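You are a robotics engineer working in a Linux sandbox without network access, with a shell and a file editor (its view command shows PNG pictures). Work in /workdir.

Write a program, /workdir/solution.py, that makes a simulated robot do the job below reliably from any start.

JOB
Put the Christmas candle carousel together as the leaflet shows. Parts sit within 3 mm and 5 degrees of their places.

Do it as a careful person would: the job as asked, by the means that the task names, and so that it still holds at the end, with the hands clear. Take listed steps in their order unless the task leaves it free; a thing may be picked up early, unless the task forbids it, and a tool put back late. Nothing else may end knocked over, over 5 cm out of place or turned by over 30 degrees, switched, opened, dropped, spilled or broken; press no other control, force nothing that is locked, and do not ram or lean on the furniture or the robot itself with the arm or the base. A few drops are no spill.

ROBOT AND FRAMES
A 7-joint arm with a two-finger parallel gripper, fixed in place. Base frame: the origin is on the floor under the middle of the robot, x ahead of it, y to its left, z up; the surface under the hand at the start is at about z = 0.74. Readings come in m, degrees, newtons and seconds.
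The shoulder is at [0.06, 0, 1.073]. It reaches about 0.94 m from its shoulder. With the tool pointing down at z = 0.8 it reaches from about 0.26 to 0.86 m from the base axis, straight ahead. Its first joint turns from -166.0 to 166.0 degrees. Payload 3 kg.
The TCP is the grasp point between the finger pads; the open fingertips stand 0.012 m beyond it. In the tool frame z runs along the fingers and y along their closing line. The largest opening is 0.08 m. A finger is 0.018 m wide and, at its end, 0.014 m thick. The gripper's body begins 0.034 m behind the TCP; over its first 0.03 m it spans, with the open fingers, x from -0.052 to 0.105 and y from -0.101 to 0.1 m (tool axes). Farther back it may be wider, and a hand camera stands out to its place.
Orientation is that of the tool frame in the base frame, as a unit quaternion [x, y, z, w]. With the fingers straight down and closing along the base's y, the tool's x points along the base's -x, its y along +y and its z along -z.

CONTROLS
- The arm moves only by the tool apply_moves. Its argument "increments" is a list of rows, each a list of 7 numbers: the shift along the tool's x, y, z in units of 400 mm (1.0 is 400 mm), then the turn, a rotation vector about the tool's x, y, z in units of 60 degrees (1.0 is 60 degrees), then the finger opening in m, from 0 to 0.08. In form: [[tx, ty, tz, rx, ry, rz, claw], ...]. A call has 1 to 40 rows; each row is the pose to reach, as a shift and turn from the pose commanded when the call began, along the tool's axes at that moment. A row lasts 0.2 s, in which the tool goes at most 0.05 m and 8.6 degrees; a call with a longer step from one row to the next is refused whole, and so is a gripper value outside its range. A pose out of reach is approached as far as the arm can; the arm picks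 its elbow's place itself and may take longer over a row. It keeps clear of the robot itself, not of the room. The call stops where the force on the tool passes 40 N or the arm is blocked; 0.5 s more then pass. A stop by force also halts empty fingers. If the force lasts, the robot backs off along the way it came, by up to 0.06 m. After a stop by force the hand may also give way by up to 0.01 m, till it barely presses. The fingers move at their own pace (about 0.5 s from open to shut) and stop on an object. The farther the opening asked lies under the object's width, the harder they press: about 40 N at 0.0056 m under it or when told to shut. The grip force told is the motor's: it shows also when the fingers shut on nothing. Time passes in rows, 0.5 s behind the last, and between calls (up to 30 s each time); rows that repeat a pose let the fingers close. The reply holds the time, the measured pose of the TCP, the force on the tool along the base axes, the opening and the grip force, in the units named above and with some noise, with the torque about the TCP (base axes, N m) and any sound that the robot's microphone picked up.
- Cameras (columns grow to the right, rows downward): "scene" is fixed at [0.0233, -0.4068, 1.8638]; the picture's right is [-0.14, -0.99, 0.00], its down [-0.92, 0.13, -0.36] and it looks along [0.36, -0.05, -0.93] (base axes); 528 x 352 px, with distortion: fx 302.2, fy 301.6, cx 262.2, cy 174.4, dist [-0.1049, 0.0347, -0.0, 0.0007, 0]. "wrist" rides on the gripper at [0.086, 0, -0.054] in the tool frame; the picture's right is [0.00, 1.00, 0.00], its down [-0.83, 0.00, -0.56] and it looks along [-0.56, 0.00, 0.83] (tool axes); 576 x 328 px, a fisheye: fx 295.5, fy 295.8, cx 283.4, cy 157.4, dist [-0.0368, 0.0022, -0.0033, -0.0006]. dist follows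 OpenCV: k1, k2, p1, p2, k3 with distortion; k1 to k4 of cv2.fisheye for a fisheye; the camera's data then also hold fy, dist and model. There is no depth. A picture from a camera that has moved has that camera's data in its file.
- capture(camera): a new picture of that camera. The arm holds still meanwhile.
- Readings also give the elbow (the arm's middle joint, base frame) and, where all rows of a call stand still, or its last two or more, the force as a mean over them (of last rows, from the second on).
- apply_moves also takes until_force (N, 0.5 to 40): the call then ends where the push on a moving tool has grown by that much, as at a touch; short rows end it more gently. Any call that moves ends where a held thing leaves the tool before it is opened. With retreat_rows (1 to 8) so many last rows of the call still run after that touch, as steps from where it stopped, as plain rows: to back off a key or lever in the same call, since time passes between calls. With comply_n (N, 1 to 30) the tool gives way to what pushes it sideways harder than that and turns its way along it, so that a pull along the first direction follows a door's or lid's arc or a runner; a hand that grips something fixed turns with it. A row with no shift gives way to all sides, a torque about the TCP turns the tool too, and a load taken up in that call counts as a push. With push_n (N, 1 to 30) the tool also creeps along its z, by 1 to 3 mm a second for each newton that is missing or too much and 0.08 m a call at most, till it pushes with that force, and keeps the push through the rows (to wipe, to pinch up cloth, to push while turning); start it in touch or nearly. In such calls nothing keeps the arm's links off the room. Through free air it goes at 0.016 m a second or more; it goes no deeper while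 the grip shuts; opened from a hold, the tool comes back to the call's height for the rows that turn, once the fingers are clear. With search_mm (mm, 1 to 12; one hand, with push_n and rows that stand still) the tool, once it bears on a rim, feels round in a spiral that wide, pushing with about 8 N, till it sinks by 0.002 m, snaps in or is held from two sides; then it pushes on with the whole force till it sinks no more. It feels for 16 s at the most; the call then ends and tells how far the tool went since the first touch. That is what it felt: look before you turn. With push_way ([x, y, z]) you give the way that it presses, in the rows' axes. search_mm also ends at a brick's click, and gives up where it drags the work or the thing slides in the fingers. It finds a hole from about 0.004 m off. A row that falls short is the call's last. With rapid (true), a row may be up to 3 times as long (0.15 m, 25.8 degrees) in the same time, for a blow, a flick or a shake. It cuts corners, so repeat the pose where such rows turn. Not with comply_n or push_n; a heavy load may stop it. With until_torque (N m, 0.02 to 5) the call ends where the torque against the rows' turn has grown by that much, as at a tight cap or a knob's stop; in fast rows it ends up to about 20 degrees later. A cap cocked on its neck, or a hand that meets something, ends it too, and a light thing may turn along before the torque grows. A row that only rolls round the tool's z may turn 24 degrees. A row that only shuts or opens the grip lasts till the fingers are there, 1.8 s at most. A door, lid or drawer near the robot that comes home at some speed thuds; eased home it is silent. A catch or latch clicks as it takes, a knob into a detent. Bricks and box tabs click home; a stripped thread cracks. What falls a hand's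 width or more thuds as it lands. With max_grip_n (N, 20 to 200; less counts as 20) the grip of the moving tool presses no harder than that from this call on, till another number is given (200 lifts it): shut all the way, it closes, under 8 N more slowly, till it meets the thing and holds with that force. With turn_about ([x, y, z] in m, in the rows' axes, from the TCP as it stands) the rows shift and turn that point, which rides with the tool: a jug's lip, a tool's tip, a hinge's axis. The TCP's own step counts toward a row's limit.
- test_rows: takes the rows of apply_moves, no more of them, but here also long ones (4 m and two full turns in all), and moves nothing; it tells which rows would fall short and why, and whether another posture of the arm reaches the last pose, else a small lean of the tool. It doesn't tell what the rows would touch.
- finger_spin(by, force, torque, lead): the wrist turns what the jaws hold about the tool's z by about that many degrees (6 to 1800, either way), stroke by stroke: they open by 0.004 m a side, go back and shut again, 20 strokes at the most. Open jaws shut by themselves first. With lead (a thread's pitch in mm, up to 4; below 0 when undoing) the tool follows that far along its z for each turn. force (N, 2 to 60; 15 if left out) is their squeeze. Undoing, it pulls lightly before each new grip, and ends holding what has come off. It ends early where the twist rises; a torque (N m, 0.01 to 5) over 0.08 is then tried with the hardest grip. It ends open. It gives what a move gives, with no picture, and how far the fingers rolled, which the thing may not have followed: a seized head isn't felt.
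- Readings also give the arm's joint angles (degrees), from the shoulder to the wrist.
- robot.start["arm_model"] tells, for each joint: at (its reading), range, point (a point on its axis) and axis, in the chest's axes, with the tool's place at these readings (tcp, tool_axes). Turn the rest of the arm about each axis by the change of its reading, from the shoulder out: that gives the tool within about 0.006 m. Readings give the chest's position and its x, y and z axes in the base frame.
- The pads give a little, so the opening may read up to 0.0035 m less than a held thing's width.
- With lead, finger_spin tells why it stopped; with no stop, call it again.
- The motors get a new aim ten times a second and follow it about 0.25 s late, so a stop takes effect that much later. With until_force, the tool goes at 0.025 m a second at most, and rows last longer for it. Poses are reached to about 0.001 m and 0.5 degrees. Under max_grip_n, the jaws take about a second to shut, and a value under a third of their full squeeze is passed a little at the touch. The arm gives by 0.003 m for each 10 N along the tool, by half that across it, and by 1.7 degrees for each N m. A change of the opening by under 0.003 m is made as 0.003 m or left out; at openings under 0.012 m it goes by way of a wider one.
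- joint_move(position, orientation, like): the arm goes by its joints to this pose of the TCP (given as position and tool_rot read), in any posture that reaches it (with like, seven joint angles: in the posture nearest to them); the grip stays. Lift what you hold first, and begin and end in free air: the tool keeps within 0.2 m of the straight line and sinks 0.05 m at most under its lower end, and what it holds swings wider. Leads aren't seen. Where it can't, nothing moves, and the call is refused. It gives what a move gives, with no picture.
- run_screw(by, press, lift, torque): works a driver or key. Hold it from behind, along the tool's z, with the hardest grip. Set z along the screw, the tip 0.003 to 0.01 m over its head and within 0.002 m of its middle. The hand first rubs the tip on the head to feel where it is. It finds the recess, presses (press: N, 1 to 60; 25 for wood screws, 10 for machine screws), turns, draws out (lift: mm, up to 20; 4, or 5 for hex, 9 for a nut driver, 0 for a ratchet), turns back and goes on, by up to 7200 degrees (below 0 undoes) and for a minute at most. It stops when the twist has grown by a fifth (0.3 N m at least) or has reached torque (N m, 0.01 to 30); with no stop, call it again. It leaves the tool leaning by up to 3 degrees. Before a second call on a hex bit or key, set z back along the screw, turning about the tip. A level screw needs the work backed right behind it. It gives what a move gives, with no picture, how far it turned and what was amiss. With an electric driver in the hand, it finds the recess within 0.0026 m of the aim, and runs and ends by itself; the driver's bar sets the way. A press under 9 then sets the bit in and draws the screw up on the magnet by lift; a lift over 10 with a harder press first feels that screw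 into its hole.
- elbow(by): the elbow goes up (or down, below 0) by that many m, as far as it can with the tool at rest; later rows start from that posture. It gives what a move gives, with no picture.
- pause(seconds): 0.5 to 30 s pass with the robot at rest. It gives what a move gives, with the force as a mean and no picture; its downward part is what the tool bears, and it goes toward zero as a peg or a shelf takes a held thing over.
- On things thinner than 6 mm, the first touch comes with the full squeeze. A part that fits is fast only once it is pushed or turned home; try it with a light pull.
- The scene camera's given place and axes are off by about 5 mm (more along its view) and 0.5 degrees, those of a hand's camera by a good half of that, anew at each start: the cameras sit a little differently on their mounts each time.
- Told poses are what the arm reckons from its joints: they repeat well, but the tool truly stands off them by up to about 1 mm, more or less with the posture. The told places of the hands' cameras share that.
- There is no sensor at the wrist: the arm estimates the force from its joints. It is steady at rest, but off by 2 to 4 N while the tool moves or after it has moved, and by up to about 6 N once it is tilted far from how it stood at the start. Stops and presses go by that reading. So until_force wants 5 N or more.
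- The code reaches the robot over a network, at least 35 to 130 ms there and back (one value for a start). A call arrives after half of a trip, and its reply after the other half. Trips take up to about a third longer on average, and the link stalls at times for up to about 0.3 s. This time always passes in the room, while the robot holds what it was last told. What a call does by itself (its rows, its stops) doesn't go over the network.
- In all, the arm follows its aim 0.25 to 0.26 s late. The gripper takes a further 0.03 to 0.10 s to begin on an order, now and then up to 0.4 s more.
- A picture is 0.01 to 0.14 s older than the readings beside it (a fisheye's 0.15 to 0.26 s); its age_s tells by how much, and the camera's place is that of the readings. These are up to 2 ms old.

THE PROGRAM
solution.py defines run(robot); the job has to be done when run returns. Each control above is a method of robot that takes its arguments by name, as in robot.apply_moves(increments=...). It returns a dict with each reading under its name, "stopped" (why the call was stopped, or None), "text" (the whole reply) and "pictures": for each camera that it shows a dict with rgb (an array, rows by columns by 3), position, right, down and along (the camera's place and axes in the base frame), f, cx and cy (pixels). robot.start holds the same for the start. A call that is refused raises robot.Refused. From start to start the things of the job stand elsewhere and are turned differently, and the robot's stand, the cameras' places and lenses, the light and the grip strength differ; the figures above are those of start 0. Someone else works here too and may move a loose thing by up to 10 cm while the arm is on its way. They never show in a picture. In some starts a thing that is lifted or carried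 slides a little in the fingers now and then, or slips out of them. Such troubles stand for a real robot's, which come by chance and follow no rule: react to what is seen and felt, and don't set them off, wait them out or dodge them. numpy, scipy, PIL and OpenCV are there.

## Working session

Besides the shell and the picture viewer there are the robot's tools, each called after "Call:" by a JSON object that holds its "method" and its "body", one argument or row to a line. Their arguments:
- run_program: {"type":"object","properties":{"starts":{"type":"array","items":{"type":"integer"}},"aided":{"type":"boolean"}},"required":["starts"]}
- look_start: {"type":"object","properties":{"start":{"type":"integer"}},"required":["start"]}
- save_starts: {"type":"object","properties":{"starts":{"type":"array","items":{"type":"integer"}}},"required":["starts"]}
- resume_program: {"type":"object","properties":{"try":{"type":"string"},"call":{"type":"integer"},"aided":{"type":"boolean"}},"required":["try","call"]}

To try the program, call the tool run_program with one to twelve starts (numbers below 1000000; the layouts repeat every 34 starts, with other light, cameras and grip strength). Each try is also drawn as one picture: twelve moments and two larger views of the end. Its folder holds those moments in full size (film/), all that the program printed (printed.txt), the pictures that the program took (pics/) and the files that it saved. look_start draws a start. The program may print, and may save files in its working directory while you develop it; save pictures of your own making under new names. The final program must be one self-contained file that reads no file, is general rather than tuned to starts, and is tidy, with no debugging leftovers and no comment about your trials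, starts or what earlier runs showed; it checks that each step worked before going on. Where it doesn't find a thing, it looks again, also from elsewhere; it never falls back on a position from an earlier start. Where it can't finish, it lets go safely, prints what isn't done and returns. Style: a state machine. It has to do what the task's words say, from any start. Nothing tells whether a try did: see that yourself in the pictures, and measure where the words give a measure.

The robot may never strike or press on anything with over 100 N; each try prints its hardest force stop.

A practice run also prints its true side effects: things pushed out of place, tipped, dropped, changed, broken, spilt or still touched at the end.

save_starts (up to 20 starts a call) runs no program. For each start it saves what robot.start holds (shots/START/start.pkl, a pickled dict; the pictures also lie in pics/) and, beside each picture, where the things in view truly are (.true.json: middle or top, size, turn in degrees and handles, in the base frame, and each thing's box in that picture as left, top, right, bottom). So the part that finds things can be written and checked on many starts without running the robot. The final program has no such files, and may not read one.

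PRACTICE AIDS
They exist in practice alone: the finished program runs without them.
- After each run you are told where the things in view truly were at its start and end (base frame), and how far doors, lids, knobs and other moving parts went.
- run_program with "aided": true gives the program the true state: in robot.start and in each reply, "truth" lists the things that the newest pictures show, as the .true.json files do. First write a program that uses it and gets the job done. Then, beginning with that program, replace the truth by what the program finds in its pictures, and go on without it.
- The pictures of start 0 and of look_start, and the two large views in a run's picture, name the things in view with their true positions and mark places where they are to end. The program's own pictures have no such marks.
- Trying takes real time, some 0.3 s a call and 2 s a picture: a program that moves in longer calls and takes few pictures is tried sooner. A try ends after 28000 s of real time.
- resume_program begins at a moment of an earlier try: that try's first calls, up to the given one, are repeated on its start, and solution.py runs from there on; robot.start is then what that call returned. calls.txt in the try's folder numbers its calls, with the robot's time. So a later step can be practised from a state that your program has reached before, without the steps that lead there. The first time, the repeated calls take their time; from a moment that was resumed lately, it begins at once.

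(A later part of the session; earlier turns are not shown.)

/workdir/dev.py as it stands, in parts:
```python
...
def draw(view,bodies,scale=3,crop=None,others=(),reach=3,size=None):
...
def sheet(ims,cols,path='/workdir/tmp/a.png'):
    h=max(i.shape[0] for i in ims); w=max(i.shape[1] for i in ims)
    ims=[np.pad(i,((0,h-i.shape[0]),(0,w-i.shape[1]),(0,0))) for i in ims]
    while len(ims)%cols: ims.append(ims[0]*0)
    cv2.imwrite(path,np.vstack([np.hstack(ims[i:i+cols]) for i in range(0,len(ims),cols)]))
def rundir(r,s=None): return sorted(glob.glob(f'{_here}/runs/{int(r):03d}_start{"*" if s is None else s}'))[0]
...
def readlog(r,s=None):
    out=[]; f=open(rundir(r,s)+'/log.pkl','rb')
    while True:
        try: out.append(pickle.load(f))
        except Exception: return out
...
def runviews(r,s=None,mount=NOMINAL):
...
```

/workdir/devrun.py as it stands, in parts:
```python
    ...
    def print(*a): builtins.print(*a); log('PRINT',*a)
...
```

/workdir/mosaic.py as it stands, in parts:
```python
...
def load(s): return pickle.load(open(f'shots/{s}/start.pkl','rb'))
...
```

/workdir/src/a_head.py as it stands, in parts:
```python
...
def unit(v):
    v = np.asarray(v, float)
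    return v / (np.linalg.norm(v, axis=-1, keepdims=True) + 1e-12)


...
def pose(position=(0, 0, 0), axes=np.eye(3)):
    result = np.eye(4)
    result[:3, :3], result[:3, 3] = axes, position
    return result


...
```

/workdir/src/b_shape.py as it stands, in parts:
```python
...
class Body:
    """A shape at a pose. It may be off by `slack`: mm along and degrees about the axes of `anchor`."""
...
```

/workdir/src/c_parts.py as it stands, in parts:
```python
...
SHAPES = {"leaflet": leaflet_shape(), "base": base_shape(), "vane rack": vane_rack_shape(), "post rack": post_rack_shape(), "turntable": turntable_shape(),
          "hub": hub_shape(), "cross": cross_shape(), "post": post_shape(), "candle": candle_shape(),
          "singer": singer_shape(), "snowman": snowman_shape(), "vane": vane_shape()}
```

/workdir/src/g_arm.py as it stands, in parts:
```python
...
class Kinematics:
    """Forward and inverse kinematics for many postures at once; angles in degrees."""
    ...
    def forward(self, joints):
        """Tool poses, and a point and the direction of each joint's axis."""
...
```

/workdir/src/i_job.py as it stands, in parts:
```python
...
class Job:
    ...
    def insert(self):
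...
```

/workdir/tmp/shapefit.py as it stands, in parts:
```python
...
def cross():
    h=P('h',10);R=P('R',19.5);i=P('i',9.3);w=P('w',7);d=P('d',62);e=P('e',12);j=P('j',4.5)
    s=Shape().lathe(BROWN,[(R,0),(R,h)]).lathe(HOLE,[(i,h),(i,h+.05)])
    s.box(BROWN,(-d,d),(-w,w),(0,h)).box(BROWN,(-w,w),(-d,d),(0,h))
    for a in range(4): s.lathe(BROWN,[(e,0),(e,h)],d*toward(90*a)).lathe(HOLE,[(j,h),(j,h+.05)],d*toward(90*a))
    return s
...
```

```bash
cd /workdir && cat src/i_job.py; cat build.py; cat src/rec.py src/devtail.py src/devrun.py 2>/dev/null || cat rec.py devtail.py devrun.py; cat dev.py; ls runs/012_start8 runs/012_start8/film
```

```text
# ---------------------------------------------------------------- the job

class Job:
    """A state machine: each state is a method that returns the next one."""

    def __init__(self, robot):
        self.robot, self.arm = robot, Arm(robot)
        self.kinematics = self.arm.kinematics
        self.mount = inverse(self.arm.tool) @ View.told(robot.start["pictures"]["wrist"])
        self.calibrated = False
        self.table, self.bodies = None, []
        self.seated = {}
        self.step = self.plan = self.held = None
        self.troubles = 0

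    def run(self, state):
        while state:
            try:
                state = state()
            except (Trouble, self.robot.Refused) as trouble:
                print(f"{state.__name__}: {trouble}")
                state = self.recover

    # ---- helpers

    def named(self, *names):
        return [body for body in self.bodies if body.name in names]

    def look(self):
        self.arm.rest()
        picture = self.robot.capture(camera="wrist")["pictures"]["wrist"]
        return View(picture, self.arm.tool @ self.mount, self.arm.tool, self.arm.opening, 1.5 if self.calibrated else 4)

    def overlook(self, point, yaw=0):
        """A view of a point on the table from high above."""
        shoulder = self.kinematics.shoulder
        bearing, distance = heading(point[:2] - shoulder[:2]), np.linalg.norm(point[:2] - shoulder[:2])
        for limit in (0.56, 0.5, 0.44):
            radius = np.clip(distance, 0.44, limit) if yaw else np.clip(distance - 0.12, 0.33, limit)
            axes = hand_axes(bearing + yaw, -20 if yaw else np.clip(np.degrees(np.arctan2(distance - radius, 0.39)) - 29, -22, 15))
            eye = shoulder * (1, 1, 0) + radius * toward(bearing) + (TABLE + 0.39) * Z
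            tool = pose(eye - axes @ self.mount[:3, 3], axes)
            joints, strain = self.kinematics.postures([tool])
            if np.isfinite(strain[0]):
                break
        self.arm.move(raised(self.kinematics, self.arm.aim, TABLE + 0.33))
        self.arm.jump(tool, joints[0])
        return self.look()

    def travel(self, goal, joints):
        part = self.plan.part
        load = np.zeros((0, 3)) if self.held is None else place(self.held, part.shape.points[::5])
        relief = Relief([body for body in self.bodies if self.held is None or body is not part], self.table)
        tops, postures = route(self.kinematics, relief, [self.arm.aim, goal], [self.arm.joints, joints], load)
        self.arm.move(tops[0])
        self.arm.jump(tops[1], postures[1])
        self.arm.move(goal)

    def carry_along(self, carrier, before):
        for (step, _), body in self.seated.items():
            if STEPS[step].carrier == carrier.name:
                old, body.pose = body.pose, carrier.pose @ inverse(before) @ body.pose
                self.carry_along(body, old)

    def locate(self, views, body, slack, reaches=(8, 4, 2)):
        """Fits a body that should be near its known pose; gives the agreement."""
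        before = body.pose
        body.expect(before, slack)
        fit(views, [body], self.bodies, reaches)
        self.carry_along(body, before)
        result = agreement(views, body, self.bodies)
        log("locate", body.name, (body.centre - place(before, body.shape.centre)) / MM, np.degrees(spin_of(body.pose @ inverse(before))), result)
        return result

    def measure_hold(self, view):
        part = self.plan.part
        part.expect(view.tool @ self.held, (1.5, 1.5, 1, 2, 2, 2), view.tool)
        fit([view], [part], self.bodies, (10, 5, 3, 2))
        held = inverse(view.tool) @ part.pose
        result = agreement([view], part, self.bodies)
        log("hold", (held @ inverse(self.held))[:3, 3] / MM, np.degrees(spin_of(held @ inverse(self.held))), result, 'foot', (held - self.held)[:3, 3] / MM)
        self.held = held

    def target(self):
        """The tool's pose with the held part in its seat."""
        return self.named(self.step.carrier)[0].pose @ self.plan.goal @ inverse(self.held)

    # ---- states

    def survey(self):
        views = []
        if self.table is None:
            scene = View(self.robot.start["pictures"]["scene"])
            middle = table_top([scene]).mean(0) - self.kinematics.shoulder[:2]
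            views.append(self.overlook(self.kinematics.shoulder[:2] + 0.48 * unit(middle)))
            self.table = table_top([scene] + views)
        middle = self.table.mean(0)
        along = unit(max(np.diff(self.table, axis=0), key=np.linalg.norm))
        back = along[::-1] * (1, -1) * np.sign(along[::-1] * (1, -1) @ middle)
        front = middle + back * ((self.table - middle) @ back).min()
        left = back[::-1] * (-1, 1)
        for side, depth, yaw in ((0.3, 0.14, 0), (0.42, 0.38, 0), (0.14, 0.38, 0), (-0.14, 0.38, 0), (-0.42, 0.38, 0),
                                 (-0.3, 0.14, 0), (-0.1, 0.22, -85), (0.1, 0.22, 85)):
            views.append(self.overlook(front + side * left + depth * back, yaw))
        self.table = table_top(views)
        for _ in range(2):
            search = Search(views, [], self.table)
            for name in SHAPES:
                search.find(name, COUNTS.get(name, 1))
            self.bodies = search.known
            self.mount = self.mount @ fit(views, self.named("base", *GRIPS), self.bodies, (5, 3, 2), (4, 4, 4, 0.5, 0.5, 0.5))
        self.calibrated = True
        log("survey", len(self.bodies), self.mount[:3, 3] / MM, min(agreement(views, b, self.bodies) for b in self.bodies))
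        return self.choose

    def choose(self):
        for number, self.step in enumerate(STEPS):
            seats = [(number, seat) for seat in range(len(self.step.seats)) if (number, seat) not in self.seated]
            if seats:
                break
        else:
            return None
        carrier = self.named(self.step.carrier)[0]
        parts = [body for body in self.named(*self.step.names) if body not in self.seated.values()]
        goals = [(seat, carrier.pose @ self.step.seats[seat[1]] @ frame, 0) for seat in seats for frame in ring(0, 360 // self.step.period)]
        if "turntable" in self.step.names:
            prices = [figure_cost(self.kinematics, self.named("base", "leaflet"), self.table, goal) for _, goal, _ in goals[:4]]
            goals = [(seat, goal, price) for (seat, goal, _), price in zip(goals, itertools.cycle(prices))]
            log("prices", np.array(prices))
        plan, cost = best_plan(self.kinematics, self.bodies, self.table, parts, goals)
        if plan is None:
            print("no plan", self.step.names)
            return None
        self.plan = plan._replace(goal=inverse(carrier.pose) @ plan.goal)
        log("PLAN", plan.part.name, plan.part.centre, cost, plan.grip.after[:3, 3] / MM, 'lean', np.degrees(np.arcsin(-plan.grip.after[2, 0])), 'roll', apart(plan.grip.before, plan.grip.after)[1], plan.pick_joints.round(), plan.goal_joints.round())
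        return self.pick

    def pick(self):
        part, grip = self.plan.part, self.plan.grip
        tool = part.pose @ grip.before
        self.arm.fingers(grip.width + PLAY)
        self.travel(shifted(tool, 0.06 * way_out(tool)), self.plan.pick_joints)
        views = [self.look()]
        slack = (3, 3, 1.5, 4, 3, 3) if part.name == "vane" else (3, 3, 1, 0.3, 0.3, 4)
        if self.locate(views, part, slack) < 0.5:
            raise Trouble(f"the {part.name} is not where it was")
        if not self.arm.glide(part.pose @ grip.before, step=0.01, until_force=10):
            raise Trouble("the hand met something")
        views.append(self.look())
        if self.locate(views, part, slack, (5, 3, 2)) < 0.5:
            raise Trouble(f"the {part.name} is not where it was")
        self.arm.fingers(0, 4)
        offset = inverse(self.arm.tool) @ part.pose @ grip.before
        log("grasp", self.arm.opening / MM, offset[:3, 3] / MM, np.degrees(spin_of(offset)), self.arm.force)
        self.held = pose(offset[:3, 3] * (1, 0, 1), spin(spin_of(offset) * Y)) @ inverse(grip.after)
        self.arm.glide(shifted(self.arm.aim, 0.03 * Z), step=0.01)
        log("lift", self.arm.opening / MM, self.arm.force, self.arm.stopped)
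        return self.insert

    def insert(self):
        step, part, carrier = self.step, self.plan.part, self.named(self.step.carrier)[0]
        self.travel(shifted(self.target(), (step.depth + 0.045) * Z), self.plan.goal_joints)
        views = []
        for height in (0.007, 0.0025):
            views.append(self.look())
            self.measure_hold(views[-1])
            if self.locate(views, carrier, (3, 3, 1, 0.2, 0.2, 4)) < 0.4:
                raise Trouble(f"the {carrier.name} is not where it was")
            goal = shifted(self.target(), (step.depth + height) * Z)
            self.arm.move(shifted(goal, (self.arm.aim[2, 3] - goal[2, 3]) * Z), goal, step=0.01, rest=1)
            log("miss", (self.arm.tool - goal)[:3, 3] / MM, self.arm.force)
        def where(tag):
            log(tag, (self.arm.tool - self.target())[:3, 3] / MM, self.arm.force, self.arm.stopped, [l for l in self.arm.text.split('\n') if 'sound' in l.lower() or 'heard' in l.lower()])
            return (self.arm.tool - self.target())[2, 3]
        self.arm.glide(shifted(self.target(), -0.003 * Z), step=0.002, until_force=7)
        h = where("down")
        if h > step.depth - 0.003:
            self.arm.glide(self.arm.aim, rest=5, push_n=12, search_mm=2)
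            h = where("search")
        self.arm.glide(shifted(self.arm.aim, -(h + 0.008) * Z), step=0.002, until_force=20)
        where("press")
        self.measure_hold(self.look())
        where("held")
        self.arm.fingers(self.plan.grip.width + PLAY, 3)
        self.held = None
        self.arm.move(shifted(self.arm.aim, 0.05 * Z), step=0.02)
        seat = part.pose = carrier.pose @ self.plan.goal
        view = self.look()
        self.locate([view], part, (2, 2, 2, 2, 2, 4))
        self.locate([view], carrier, (3, 3, 1, 0.2, 0.2, 4))
        log("seated", local(carrier.pose @ self.plan.goal, part.position) / MM, np.degrees(spin_of(inverse(carrier.pose @ self.plan.goal) @ part.pose)))
        self.seated[self.plan.seat] = part
        return self.choose

    def recover(self):
        self.troubles += 1
        if self.troubles > 3 or self.held is not None:
            return None
        part = self.plan.part
        self.arm.move(shifted(self.arm.aim, 0.05 * way_out(self.arm.aim)))
        views = [self.overlook(part.centre + side * np.cross(Z, unit(part.centre * (1, 1, 0)))) for side in (-0.12, 0.12)]
        self.bodies.remove(part)
        self.bodies += Search(views, self.bodies, self.table).find(part.name, 1)
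        return self.choose


def run(robot):
    job = Job(robot)
    job.run(job.survey)
"""python3 build.py [final | resume-state-file]"""
import sys,glob,re
src=''.join(open(f).read() for f in sorted(glob.glob('/workdir/src/[a-y]_*.py')))
arg=sys.argv[1] if len(sys.argv)>1 else None
if arg=='final':
    src=''.join(l for l in src.splitlines(True) if not re.match(r'\s*log\(',l) and '#dev' not in l)
else:
    states=re.findall(r'    def (\w+)\(self\)',src[src.index('    # ---- states'):])
    src+=open('/workdir/rec.py').read()+open('/workdir/devtail.py').read()+f'RESUME={("/workdir/"+arg) if arg else None!r}\nSTATES={states!r}\n'+open('/workdir/devrun.py').read()
open('/workdir/solution.py','w').write(src); compile(src,'s','exec'); print(len(src.splitlines()),'lines')

class _Rec:
    def __init__(s,robot):
        import pickle,time
        s._r=robot; s.start=robot.start; s.Refused=robot.Refused; s._f=open('log.pkl','wb'); s._p=pickle; s.n=0
        s.note('start',{},robot.start)
    def note(s,name,kw,r):
        if isinstance(r,dict) and r.get('pictures'):
            r=dict(r,pictures={c:{k:x for k,x in p.items() if k!='rgb'} for c,p in r['pictures'].items()})
        s._p.dump((name,kw,r,s.n),s._f); s._f.flush()
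    def __getattr__(s,name):
        def call(**kw):
            s.n+=1
            try: r=getattr(s._r,name)(**kw)
            except s.Refused as e:
                s.note(name,kw,str(e)); raise
            s.note(name,kw,r); return r
        return call

_LOG=[None,None]
def log(*a):
    import time
    def f(x):
        if isinstance(x,np.ndarray): return '['+' '.join(f'{v:.3f}' if np.abs(x).max()<1.2 and 0.7<x.ravel()[-1] and x.size==3 else f'{v:.0f}' if x.size==7 else f'{v:.2f}' for v in x.ravel())+']'
        return f'{x:.2f}' if isinstance(x,(float,np.floating)) else str(x)
    s=' '.join(map(f,a))
    if _LOG[0] is None: print(s); return
    _LOG[0].write(f'{_LOG[1].n} {s}\n'); _LOG[0].flush()

def run(robot):
    import pickle,time,os,traceback,builtins
    global print
    r=_Rec(robot); _LOG[:]=open('notes.txt','w'),r; t0=time.time()
    def print(*a): builtins.print(*a); log('PRINT',*a)
    os.makedirs('states',exist_ok=True)
    if RESUME:
        saved=pickle.load(open(RESUME,'rb')); r.start=dict(robot.start,pictures=saved['pictures'],arm_model=saved['arm_model'])
    job=Job(r); first='survey'
    def pack():
        d={k:v for k,v in job.__dict__.items() if k not in ('robot','arm','kinematics','bodies','seated','plan','step') and not callable(v)}
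        idx=lambda b: job.bodies.index(b) if b in job.bodies else None
        return dict(d=d,bodies=[(b.name,b.pose) for b in job.bodies],seated={k:idx(b) for k,b in job.seated.items()},kin=job.kinematics.__dict__,aim=job.arm.aim,claw=job.arm.claw,
                    step=None if job.step is None else [s.names for s in STEPS].index(job.step.names),plan=None if job.plan is None else (idx(job.plan.part),tuple(job.plan.grip))+tuple(job.plan[2:]),
                    pictures={c:{k:x for k,x in p.items() if k!='rgb'} for c,p in r.start['pictures'].items()},arm_model=r.start['arm_model'])
    if RESUME:
        job.__dict__.update(saved['d']); job.bodies=[Body(n,SHAPES[n],p) for n,p in saved['bodies']]; job.seated={k:job.bodies[i] for k,i in saved['seated'].items()}
        job.kinematics.__dict__.update(saved['kin']); job.arm.aim=saved['aim']; job.arm.claw=saved['claw']; first=RESUME.split('/')[-1].split('_',1)[1][:-4]
        if saved['step'] is not None: job.step=STEPS[saved['step']]
        p=saved['plan']
        if p is not None and p[0] is not None: job.plan=Plan(job.bodies[p[0]],Grip(*p[1]),*p[2:])
    def wrapped(name):
        inner=getattr(job,name)
        def state():
            pickle.dump(pack(),open(f'states/{r.n:04d}_{name}.pkl','wb'))
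            if os.path.exists('/workdir/STOP'): return None
            return inner()
        state.__name__=name
        return state
    for name in STATES: setattr(job,name,wrapped(name))
    try: job.run(getattr(job,first))
    except Exception: print(traceback.format_exc()[-900:])
    print('seated',len(job.seated),'real',round(time.time()-t0),'cpu',round(time.process_time()))
"""dev helpers: load the source modules into one namespace"""
import glob,os,json,sys,pickle,re,time
_here=os.path.dirname(os.path.abspath(__file__))
for _f in sorted(glob.glob(_here+'/src/[a-y]_*.py')): exec(compile(open(_f).read(),_f,'exec'))
np.set_printoptions(precision=4,suppress=True,linewidth=170)
def loadpic(path):
    p=json.load(open(path[:-4]+'.json')); p['rgb']=cv2.imread(path)[:,:,::-1].copy(); return p
def shot(s): return pickle.load(open(f'{_here}/shots/{s}/start.pkl','rb'))
def draw(view,bodies,scale=3,crop=None,others=(),reach=3,size=None):
    pts=[];
    for b in bodies:
        o=[x for x in list(bodies)+list(others) if x is not b]
        e=match_edges(view,b,o,reach); pts.append((view.project(place(b.pose,e.points)),e.found))
    allp=np.vstack([p for p,_ in pts]+[np.zeros((0,2))])
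    if crop=='auto' and len(allp):
        lo=allp.min(0)-8; hi=allp.max(0)+8; c=(lo+hi)/2; r=(hi-lo).max()/2; lo=c-r; scale=size/(2*r); wh=(size,size)
    elif crop=='auto': lo=np.zeros(2); scale=size/view.size[0]; wh=(size,size)
    elif crop is None: lo=np.zeros(2); wh=tuple((view.size*scale).astype(int))
    else: lo=np.array(crop[:2],float); wh=(int((crop[2]-crop[0])*scale),int((crop[3]-crop[1])*scale))
    im=cv2.warpAffine(np.ascontiguousarray(view.rgb[:,:,::-1]).astype('u1'),np.array([[scale,0,-lo[0]*scale],[0,scale,-lo[1]*scale]]),wh,flags=cv2.INTER_CUBIC)
    for p,f in pts:
        for q,w in zip((p-lo)*scale,f):
            cv2.circle(im,tuple((q*16).astype(int)),16 if scale>1.6 else 4,(255,255,0) if w>0.3 else (255,0,255),-1,cv2.LINE_AA,4)
    return im
def sheet(ims,cols,path='/workdir/tmp/a.png'):
    h=max(i.shape[0] for i in ims); w=max(i.shape[1] for i in ims)
    ims=[np.pad(i,((0,h-i.shape[0]),(0,w-i.shape[1]),(0,0))) for i in ims]
    while len(ims)%cols: ims.append(ims[0]*0)
    cv2.imwrite(path,np.vstack([np.hstack(ims[i:i+cols]) for i in range(0,len(ims),cols)]))
def rundir(r,s=None): return sorted(glob.glob(f'{_here}/runs/{int(r):03d}_start{"*" if s is None else s}'))[0]
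def starts_of(r): return sorted(int(d.split('start')[-1]) for d in glob.glob(f'{_here}/runs/{int(r):03d}_start*'))
def readlog(r,s=None):
    out=[]; f=open(rundir(r,s)+'/log.pkl','rb')
    while True:
        try: out.append(pickle.load(f))
        except Exception: return out
NOMINAL = pose((0.0862,0,-0.0546), turn(Y,-34.22) @ turn(Z,90))
def runviews(r,s=None,mount=NOMINAL):
    d=rundir(r,s); files=sorted(glob.glob(d+'/pics/*_wrist.png'),key=lambda f:int(os.path.basename(f).split('_')[0])); out=[]; last=None
    for it in readlog(r,s):
        rep=it[2]
        if isinstance(rep,dict) and 'position' in rep: last=rep
        if isinstance(rep,dict) and rep.get('pictures',{}).get('wrist') is not None:
            p=dict(rep['pictures']['wrist']); p['rgb']=cv2.imread(files[len(out)])[:,:,::-1]
            T=pose(last['position'],Rotation.from_quat(last['tool_rot']).as_matrix())
            v=View(p,T@mount,T,last['width']); v.call=it[3] if len(it)>3 else 0; out.append(v)
    return out
exec(open(_here+'/devtail.py').read())
runs/012_start8:
calls.txt
film
film.png
log.pkl
notes.txt
pics
printed.txt
solution.py
states

runs/012_start8/film:
00_0s.png
01_22s.png
02_65s.png
03_88s.png
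04_114s.png
05_145s.png
06_201s.png
07_259s.png
08_328s.png
09_407s.png
10_503s.png
11_605s.png
```

View /workdir/runs/012_start8/film.png

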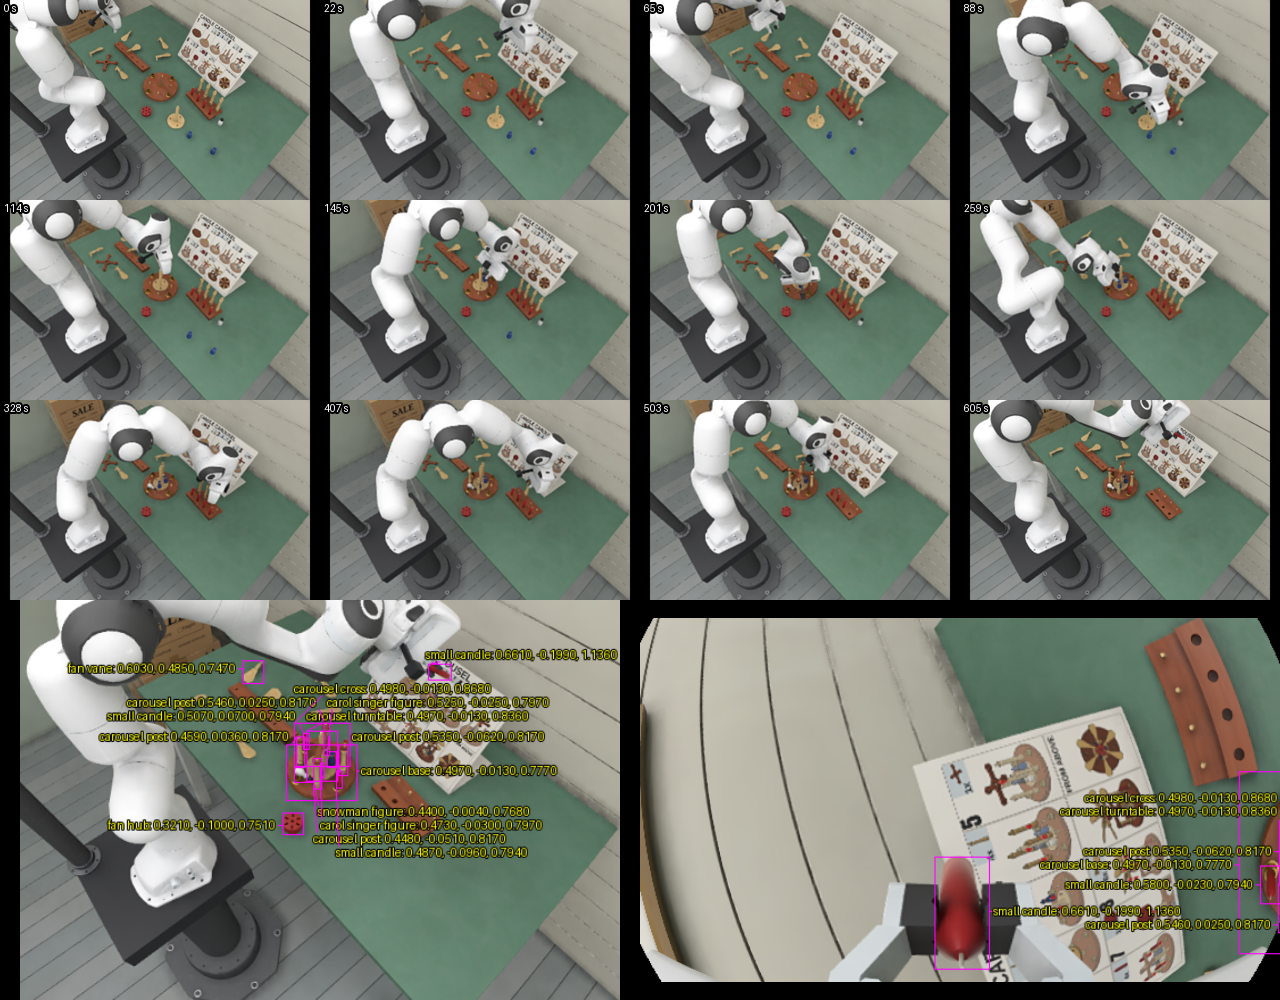

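View /workdir/start0/pics/000_scene.png

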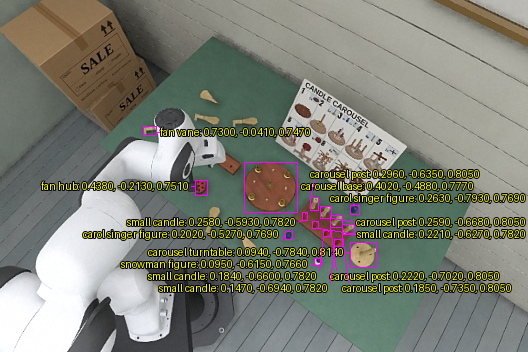

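```bash
cd /workdir && cat runs/012_start8/printed.txt; sed -n 85,135p runs/012_start8/calls.txt | cut -c1-200; ls runs/012_start8/pics | head -70 | tr '\n' ' '
```

```text
pick: the turntable is not where it was
pick: the arm finds no clear way
insert: it found no way there; nothing moved
seated 12 real 673 cpu 36
85 126.6 s capture
86 129.7 s apply_moves
87 130.8 s pause
88 130.9 s capture
89 132.8 s apply_moves
90 133.9 s apply_moves
91 136.1 s apply_moves
92 137.6 s joint_move
93 139.1 s joint_move
94 140.8 s apply_moves
95 141.8 s pause
96 141.9 s capture
97 143.8 s apply_moves
98 144.9 s pause
99 145.0 s capture
100 146.3 s apply_moves
101 148.7 s apply_moves
102 150.8 s apply_moves
103 151.9 s pause
104 152.0 s capture
105 153.5 s apply_moves
106 154.7 s apply_moves
107 155.8 s pause
108 155.9 s capture
109 157.2 s apply_moves
110 158.5 s apply_moves
111 160.4 s joint_move
112 161.9 s apply_moves
113 163.0 s pause
114 163.1 s capture
115 166.1 s apply_moves
116 167.2 s pause
117 167.3 s capture
118 169.2 s apply_moves
119 170.6 s apply_moves
120 172.5 s apply_moves
121 175.2 s joint_move
122 176.8 s apply_moves
123 178.0 s pause
124 178.1 s capture
125 179.9 s apply_moves
126 181.0 s pause
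127 181.2 s capture
128 182.6 s apply_moves
129 184.0 s apply_moves
130 201.2 s apply_moves
131 202.9 s apply_moves
132 204.1 s pause
133 204.2 s capture
134 205.6 s apply_moves
135 206.8 s apply_moves
000_scene.json 000_scene.png 000_wrist.json 000_wrist.png 004_wrist.json 004_wrist.png 009_wrist.json 009_wrist.png 014_wrist.json 014_wrist.png 019_wrist.json 019_wrist.png 023_wrist.json 023_wrist.png 028_wrist.json 028_wrist.png 033_wrist.json 033_wrist.png 038_wrist.json 038_wrist.png 044_wrist.json 044_wrist.png 052_wrist.json 052_wrist.png 057_wrist.json 057_wrist.png 062_wrist.json 062_wrist.png 068_wrist.json 068_wrist.png 072_wrist.json 072_wrist.png 079_wrist.json 079_wrist.png 083_wrist.json 083_wrist.png 089_wrist.json 089_wrist.png 094_wrist.json 094_wrist.png 102_wrist.json 102_wrist.png 106_wrist.json 106_wrist.png 115_wrist.json 115_wrist.png 119_wrist.json 119_wrist.png 124_wrist.json 124_wrist.png 129_wrist.json 129_wrist.png 136_wrist.json 136_wrist.png 139_wrist.json 139_wrist.png 147_wrist.json 147_wrist.png 151_wrist.json 151_wrist.png 158_wrist.json 158_wrist.png 162_wrist.json 162_wrist.png 170_wrist.json 170_wrist.png 173_wrist.json 173_wrist.png 185_wrist.json 185_wrist.png 
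```

```bash
cd /workdir && cat > pv.py <<'E'
"""python3 pv.py RUN START scale cols crop(x0,y0,x1,y1|-) calls..."""
from dev import *
r,s,scale,cols=sys.argv[1],sys.argv[2],float(sys.argv[3]),int(sys.argv[4])
crop=None if sys.argv[5]=='-' else list(map(int,sys.argv[5].split(',')))
vs={v.call:v for v in runviews(r,s)}
ims=[]
for c in map(int,sys.argv[6:]):
    im=draw(vs[c],[],scale,crop); cv2.putText(im,str(c),(3,14),0,0.5,(0,255,255),1); ims.append(im)
sheet(ims,cols)
E
python3 pv.py 12 8 1.6 4 180,90,390,328 88 96 99 104 124 127 133 137 157 160 166 170
```

```text
(no output)
```

View /workdir/tmp/a.png

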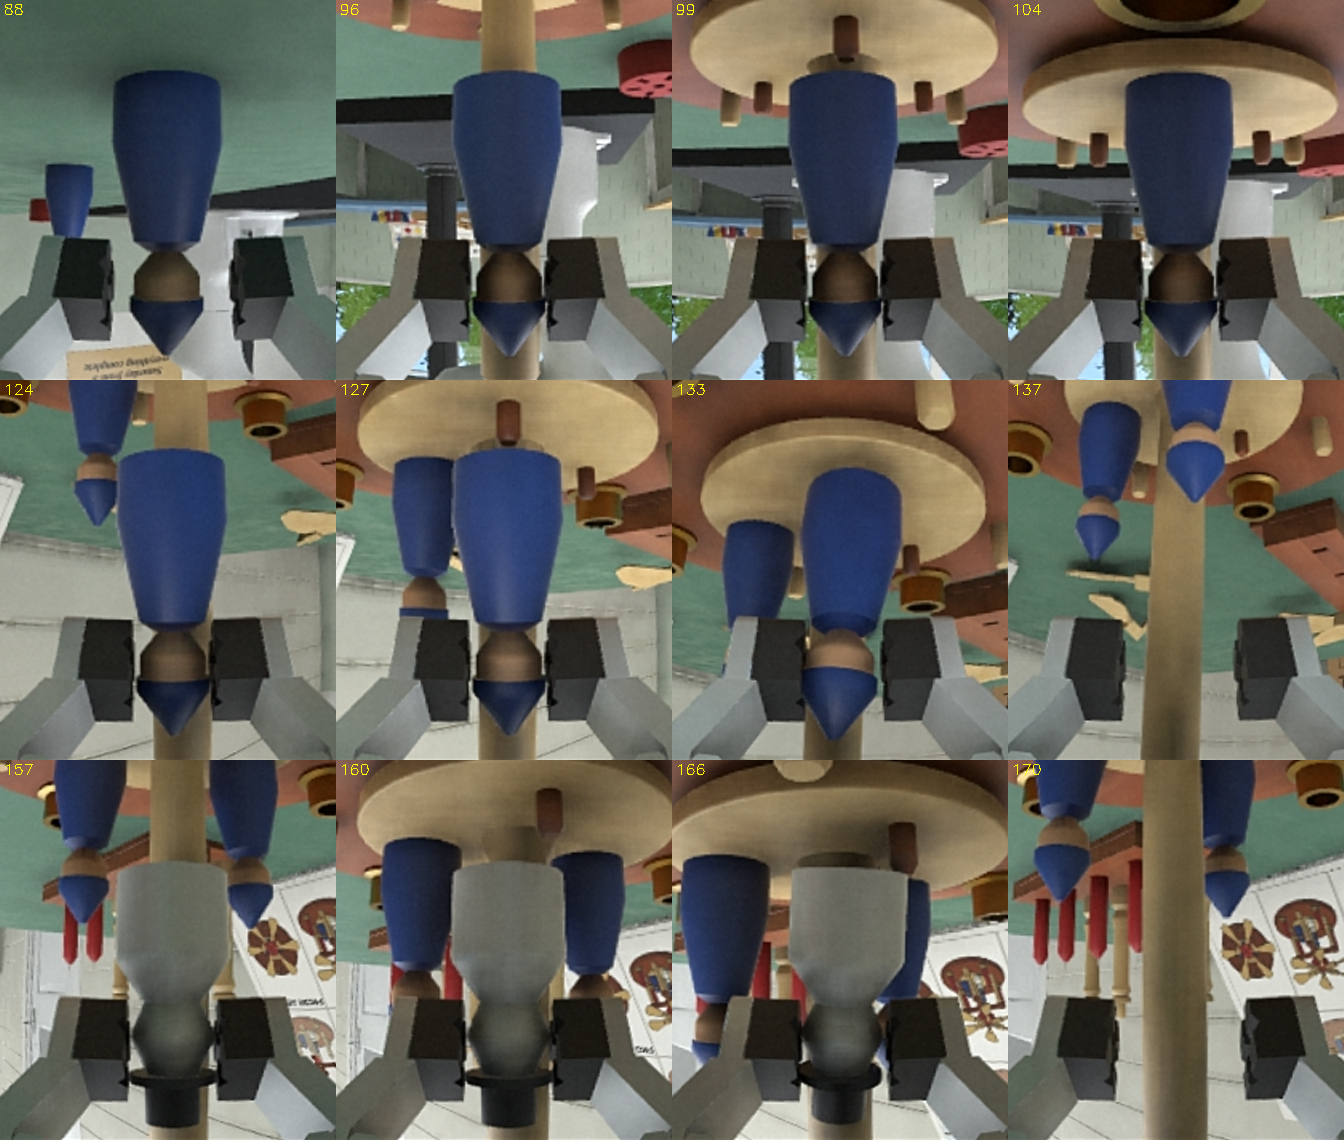

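```bash
cd /workdir && cat >> dev.py <<'E'
def state(r,s,call):
    f=[x for x in sorted(glob.glob(rundir(r,s)+'/states/*.pkl')) if int(os.path.basename(x)[:4])<=call][-1]
    d=pickle.load(open(f,'rb')); d['B']=[Body(n,SHAPES[n],p) for n,p in d['bodies']]; d['file']=f; return d
E
cat > tmp/t8.py <<'E'
import sys; sys.path.insert(0,'/workdir')
from dev import *
st=state(12,8,90); mount=st['d']['mount']; print(mount, st['file'])
vs={v.call:v for v in runviews(12,8,mount)}
ims=[]
for call,cs in ((90,(85,88)),(149,(144,147))):
    st=state(12,8,call); b=st['B'][st['plan'][0]]; print(b.pose[:3,3])
    for c in cs: ims.append(draw(vs[c],[b],crop='auto',size=600))
sheet(ims,2)
E
python3 tmp/t8.py
```

```text
[[ 0.0026 -0.8256 -0.5643  0.0841]
 [ 1.      0.0026  0.0008 -0.0003]
 [ 0.0008 -0.5643  0.8256 -0.0552]
 [ 0.      0.      0.      1.    ]] /workdir/runs/012_start8/states/0090_insert.pkl
[ 0.4253 -0.4824  0.7416]
[ 0.5709 -0.4035  0.7416]
```

View /workdir/tmp/a.png

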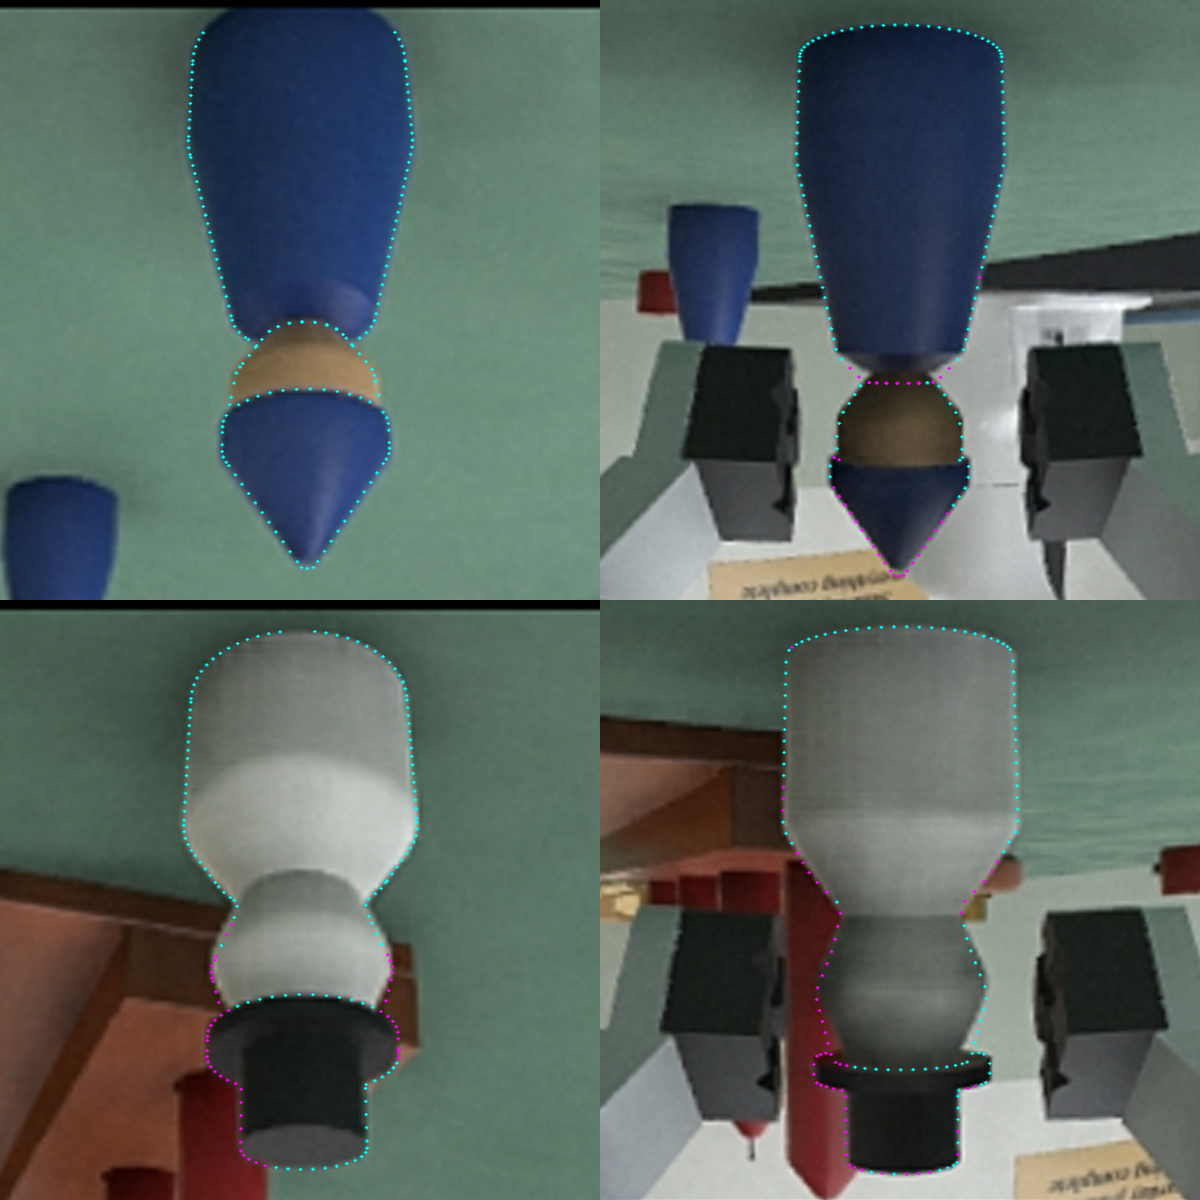

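```bash
cd /workdir && cat > tmp/t9.py <<'E'
import sys; sys.path.insert(0,'/workdir')
from dev import *
for s in (8,2):
    L=readlog(12,s); K=Kinematics(L[0][2]); last=None
    for it in L:
        if it[0]=='joint_move':
            j0=np.array(last['joint angles']); j1=np.array(it[1]['like'])
            P=K.forward(np.linspace(j0,j1,30))[0][:,:3,3]
            sink=min(P[0,2],P[-1,2])-P[:,2].min(); d=unit(P[-1]-P[0]); off=np.linalg.norm(np.cross(P-P[0],d),axis=1).max()
            if isinstance(it[2],str) or sink>0.03 or off>0.12 or np.abs(np.array(it[2]['joint angles'])-j1).max()>12: print(s,it[3],j0.round(),j1.round(),round(sink,3),round(off,3),it[2] if isinstance(it[2],str) else np.round(it[2]['joint angles']))
        if isinstance(it[2],dict) and 'joint angles' in it[2]: last=it[2]
print(K.low,K.high,K.points,K.axes)
E
python3 tmp/t9.py; python3 pv.py 12 2 1.3 5 180,90,390,328 $(grep -E "hold|seated" runs/012_start2/notes.txt | awk '$1>80{print $1}' | uniq | head -10)
```

```text
8 297 [ -8.   3.  -0. 127.   4.  64.  11.] [ 20.   1.  -0. 131.   2.  55.   9.] 0.0 0.015 [  7.   1.  14. 131.   1.  56.   9.]
8 298 [  7.   1.  14. 131.   1.  56.   9.] [ 49.  -1.   0. 135.  -0.  47.   6.] 0.0 0.016 [ 21.  -1.  28. 134.   1.  47.   6.]
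8 425 [-32.  -4.  16. 124. -65.  33. -14.] [ -62.  -34.   50.  154. -130.  -26.  -29.] 0.0 0.087 it found no way there; nothing moved
2 34 [ 42.  -6.   8. 126.   0.  67.  -0.] [ 77.  -3.  -2. 126. -21.  66. -62.] 0.001 0.005 [ 64.  -4.  12. 126. -20.  66. -62.]
2 147 [107.  37. -78. 124.  33.  81. -14.] [ 151.   75. -119.  122.   37.   72.   37.] 0.0 0.046 it found no way there; nothing moved
[-164.  -99. -164.    6. -164.  -33. -209.] [164.  99. 164. 174. 164. 179. 119.] [[ 0.0601 -0.0001  1.0731]
 [ 0.0601 -0.0001  1.0731]
 [ 0.0357 -0.0251  1.3872]
 [ 0.0921  0.0345  1.3963]
 [ 0.3393  0.2951  1.2374]
 [ 0.3393  0.2951  1.2374]
 [ 0.3999  0.3588  1.1304]] [[ 0.      0.      1.    ]
 [-0.7152  0.6989  0.    ]
 [-0.0772 -0.079   0.9939]
 [-0.726   0.6877 -0.0017]
 [ 0.5572  0.5868 -0.5875]
 [-0.7253  0.6884 -0.0004]
 [ 0.0001 -0.0005 -1.    ]]Traceback (most recent call last):
  File "/workdir/pv.py", line 8, in <module>
    im=draw(vs[c],[],scale,crop); cv2.putText(im,str(c),(3,14),0,0.5,(0,255,255),1); ims.append(im)
            ~~^^^
KeyError: 147
```

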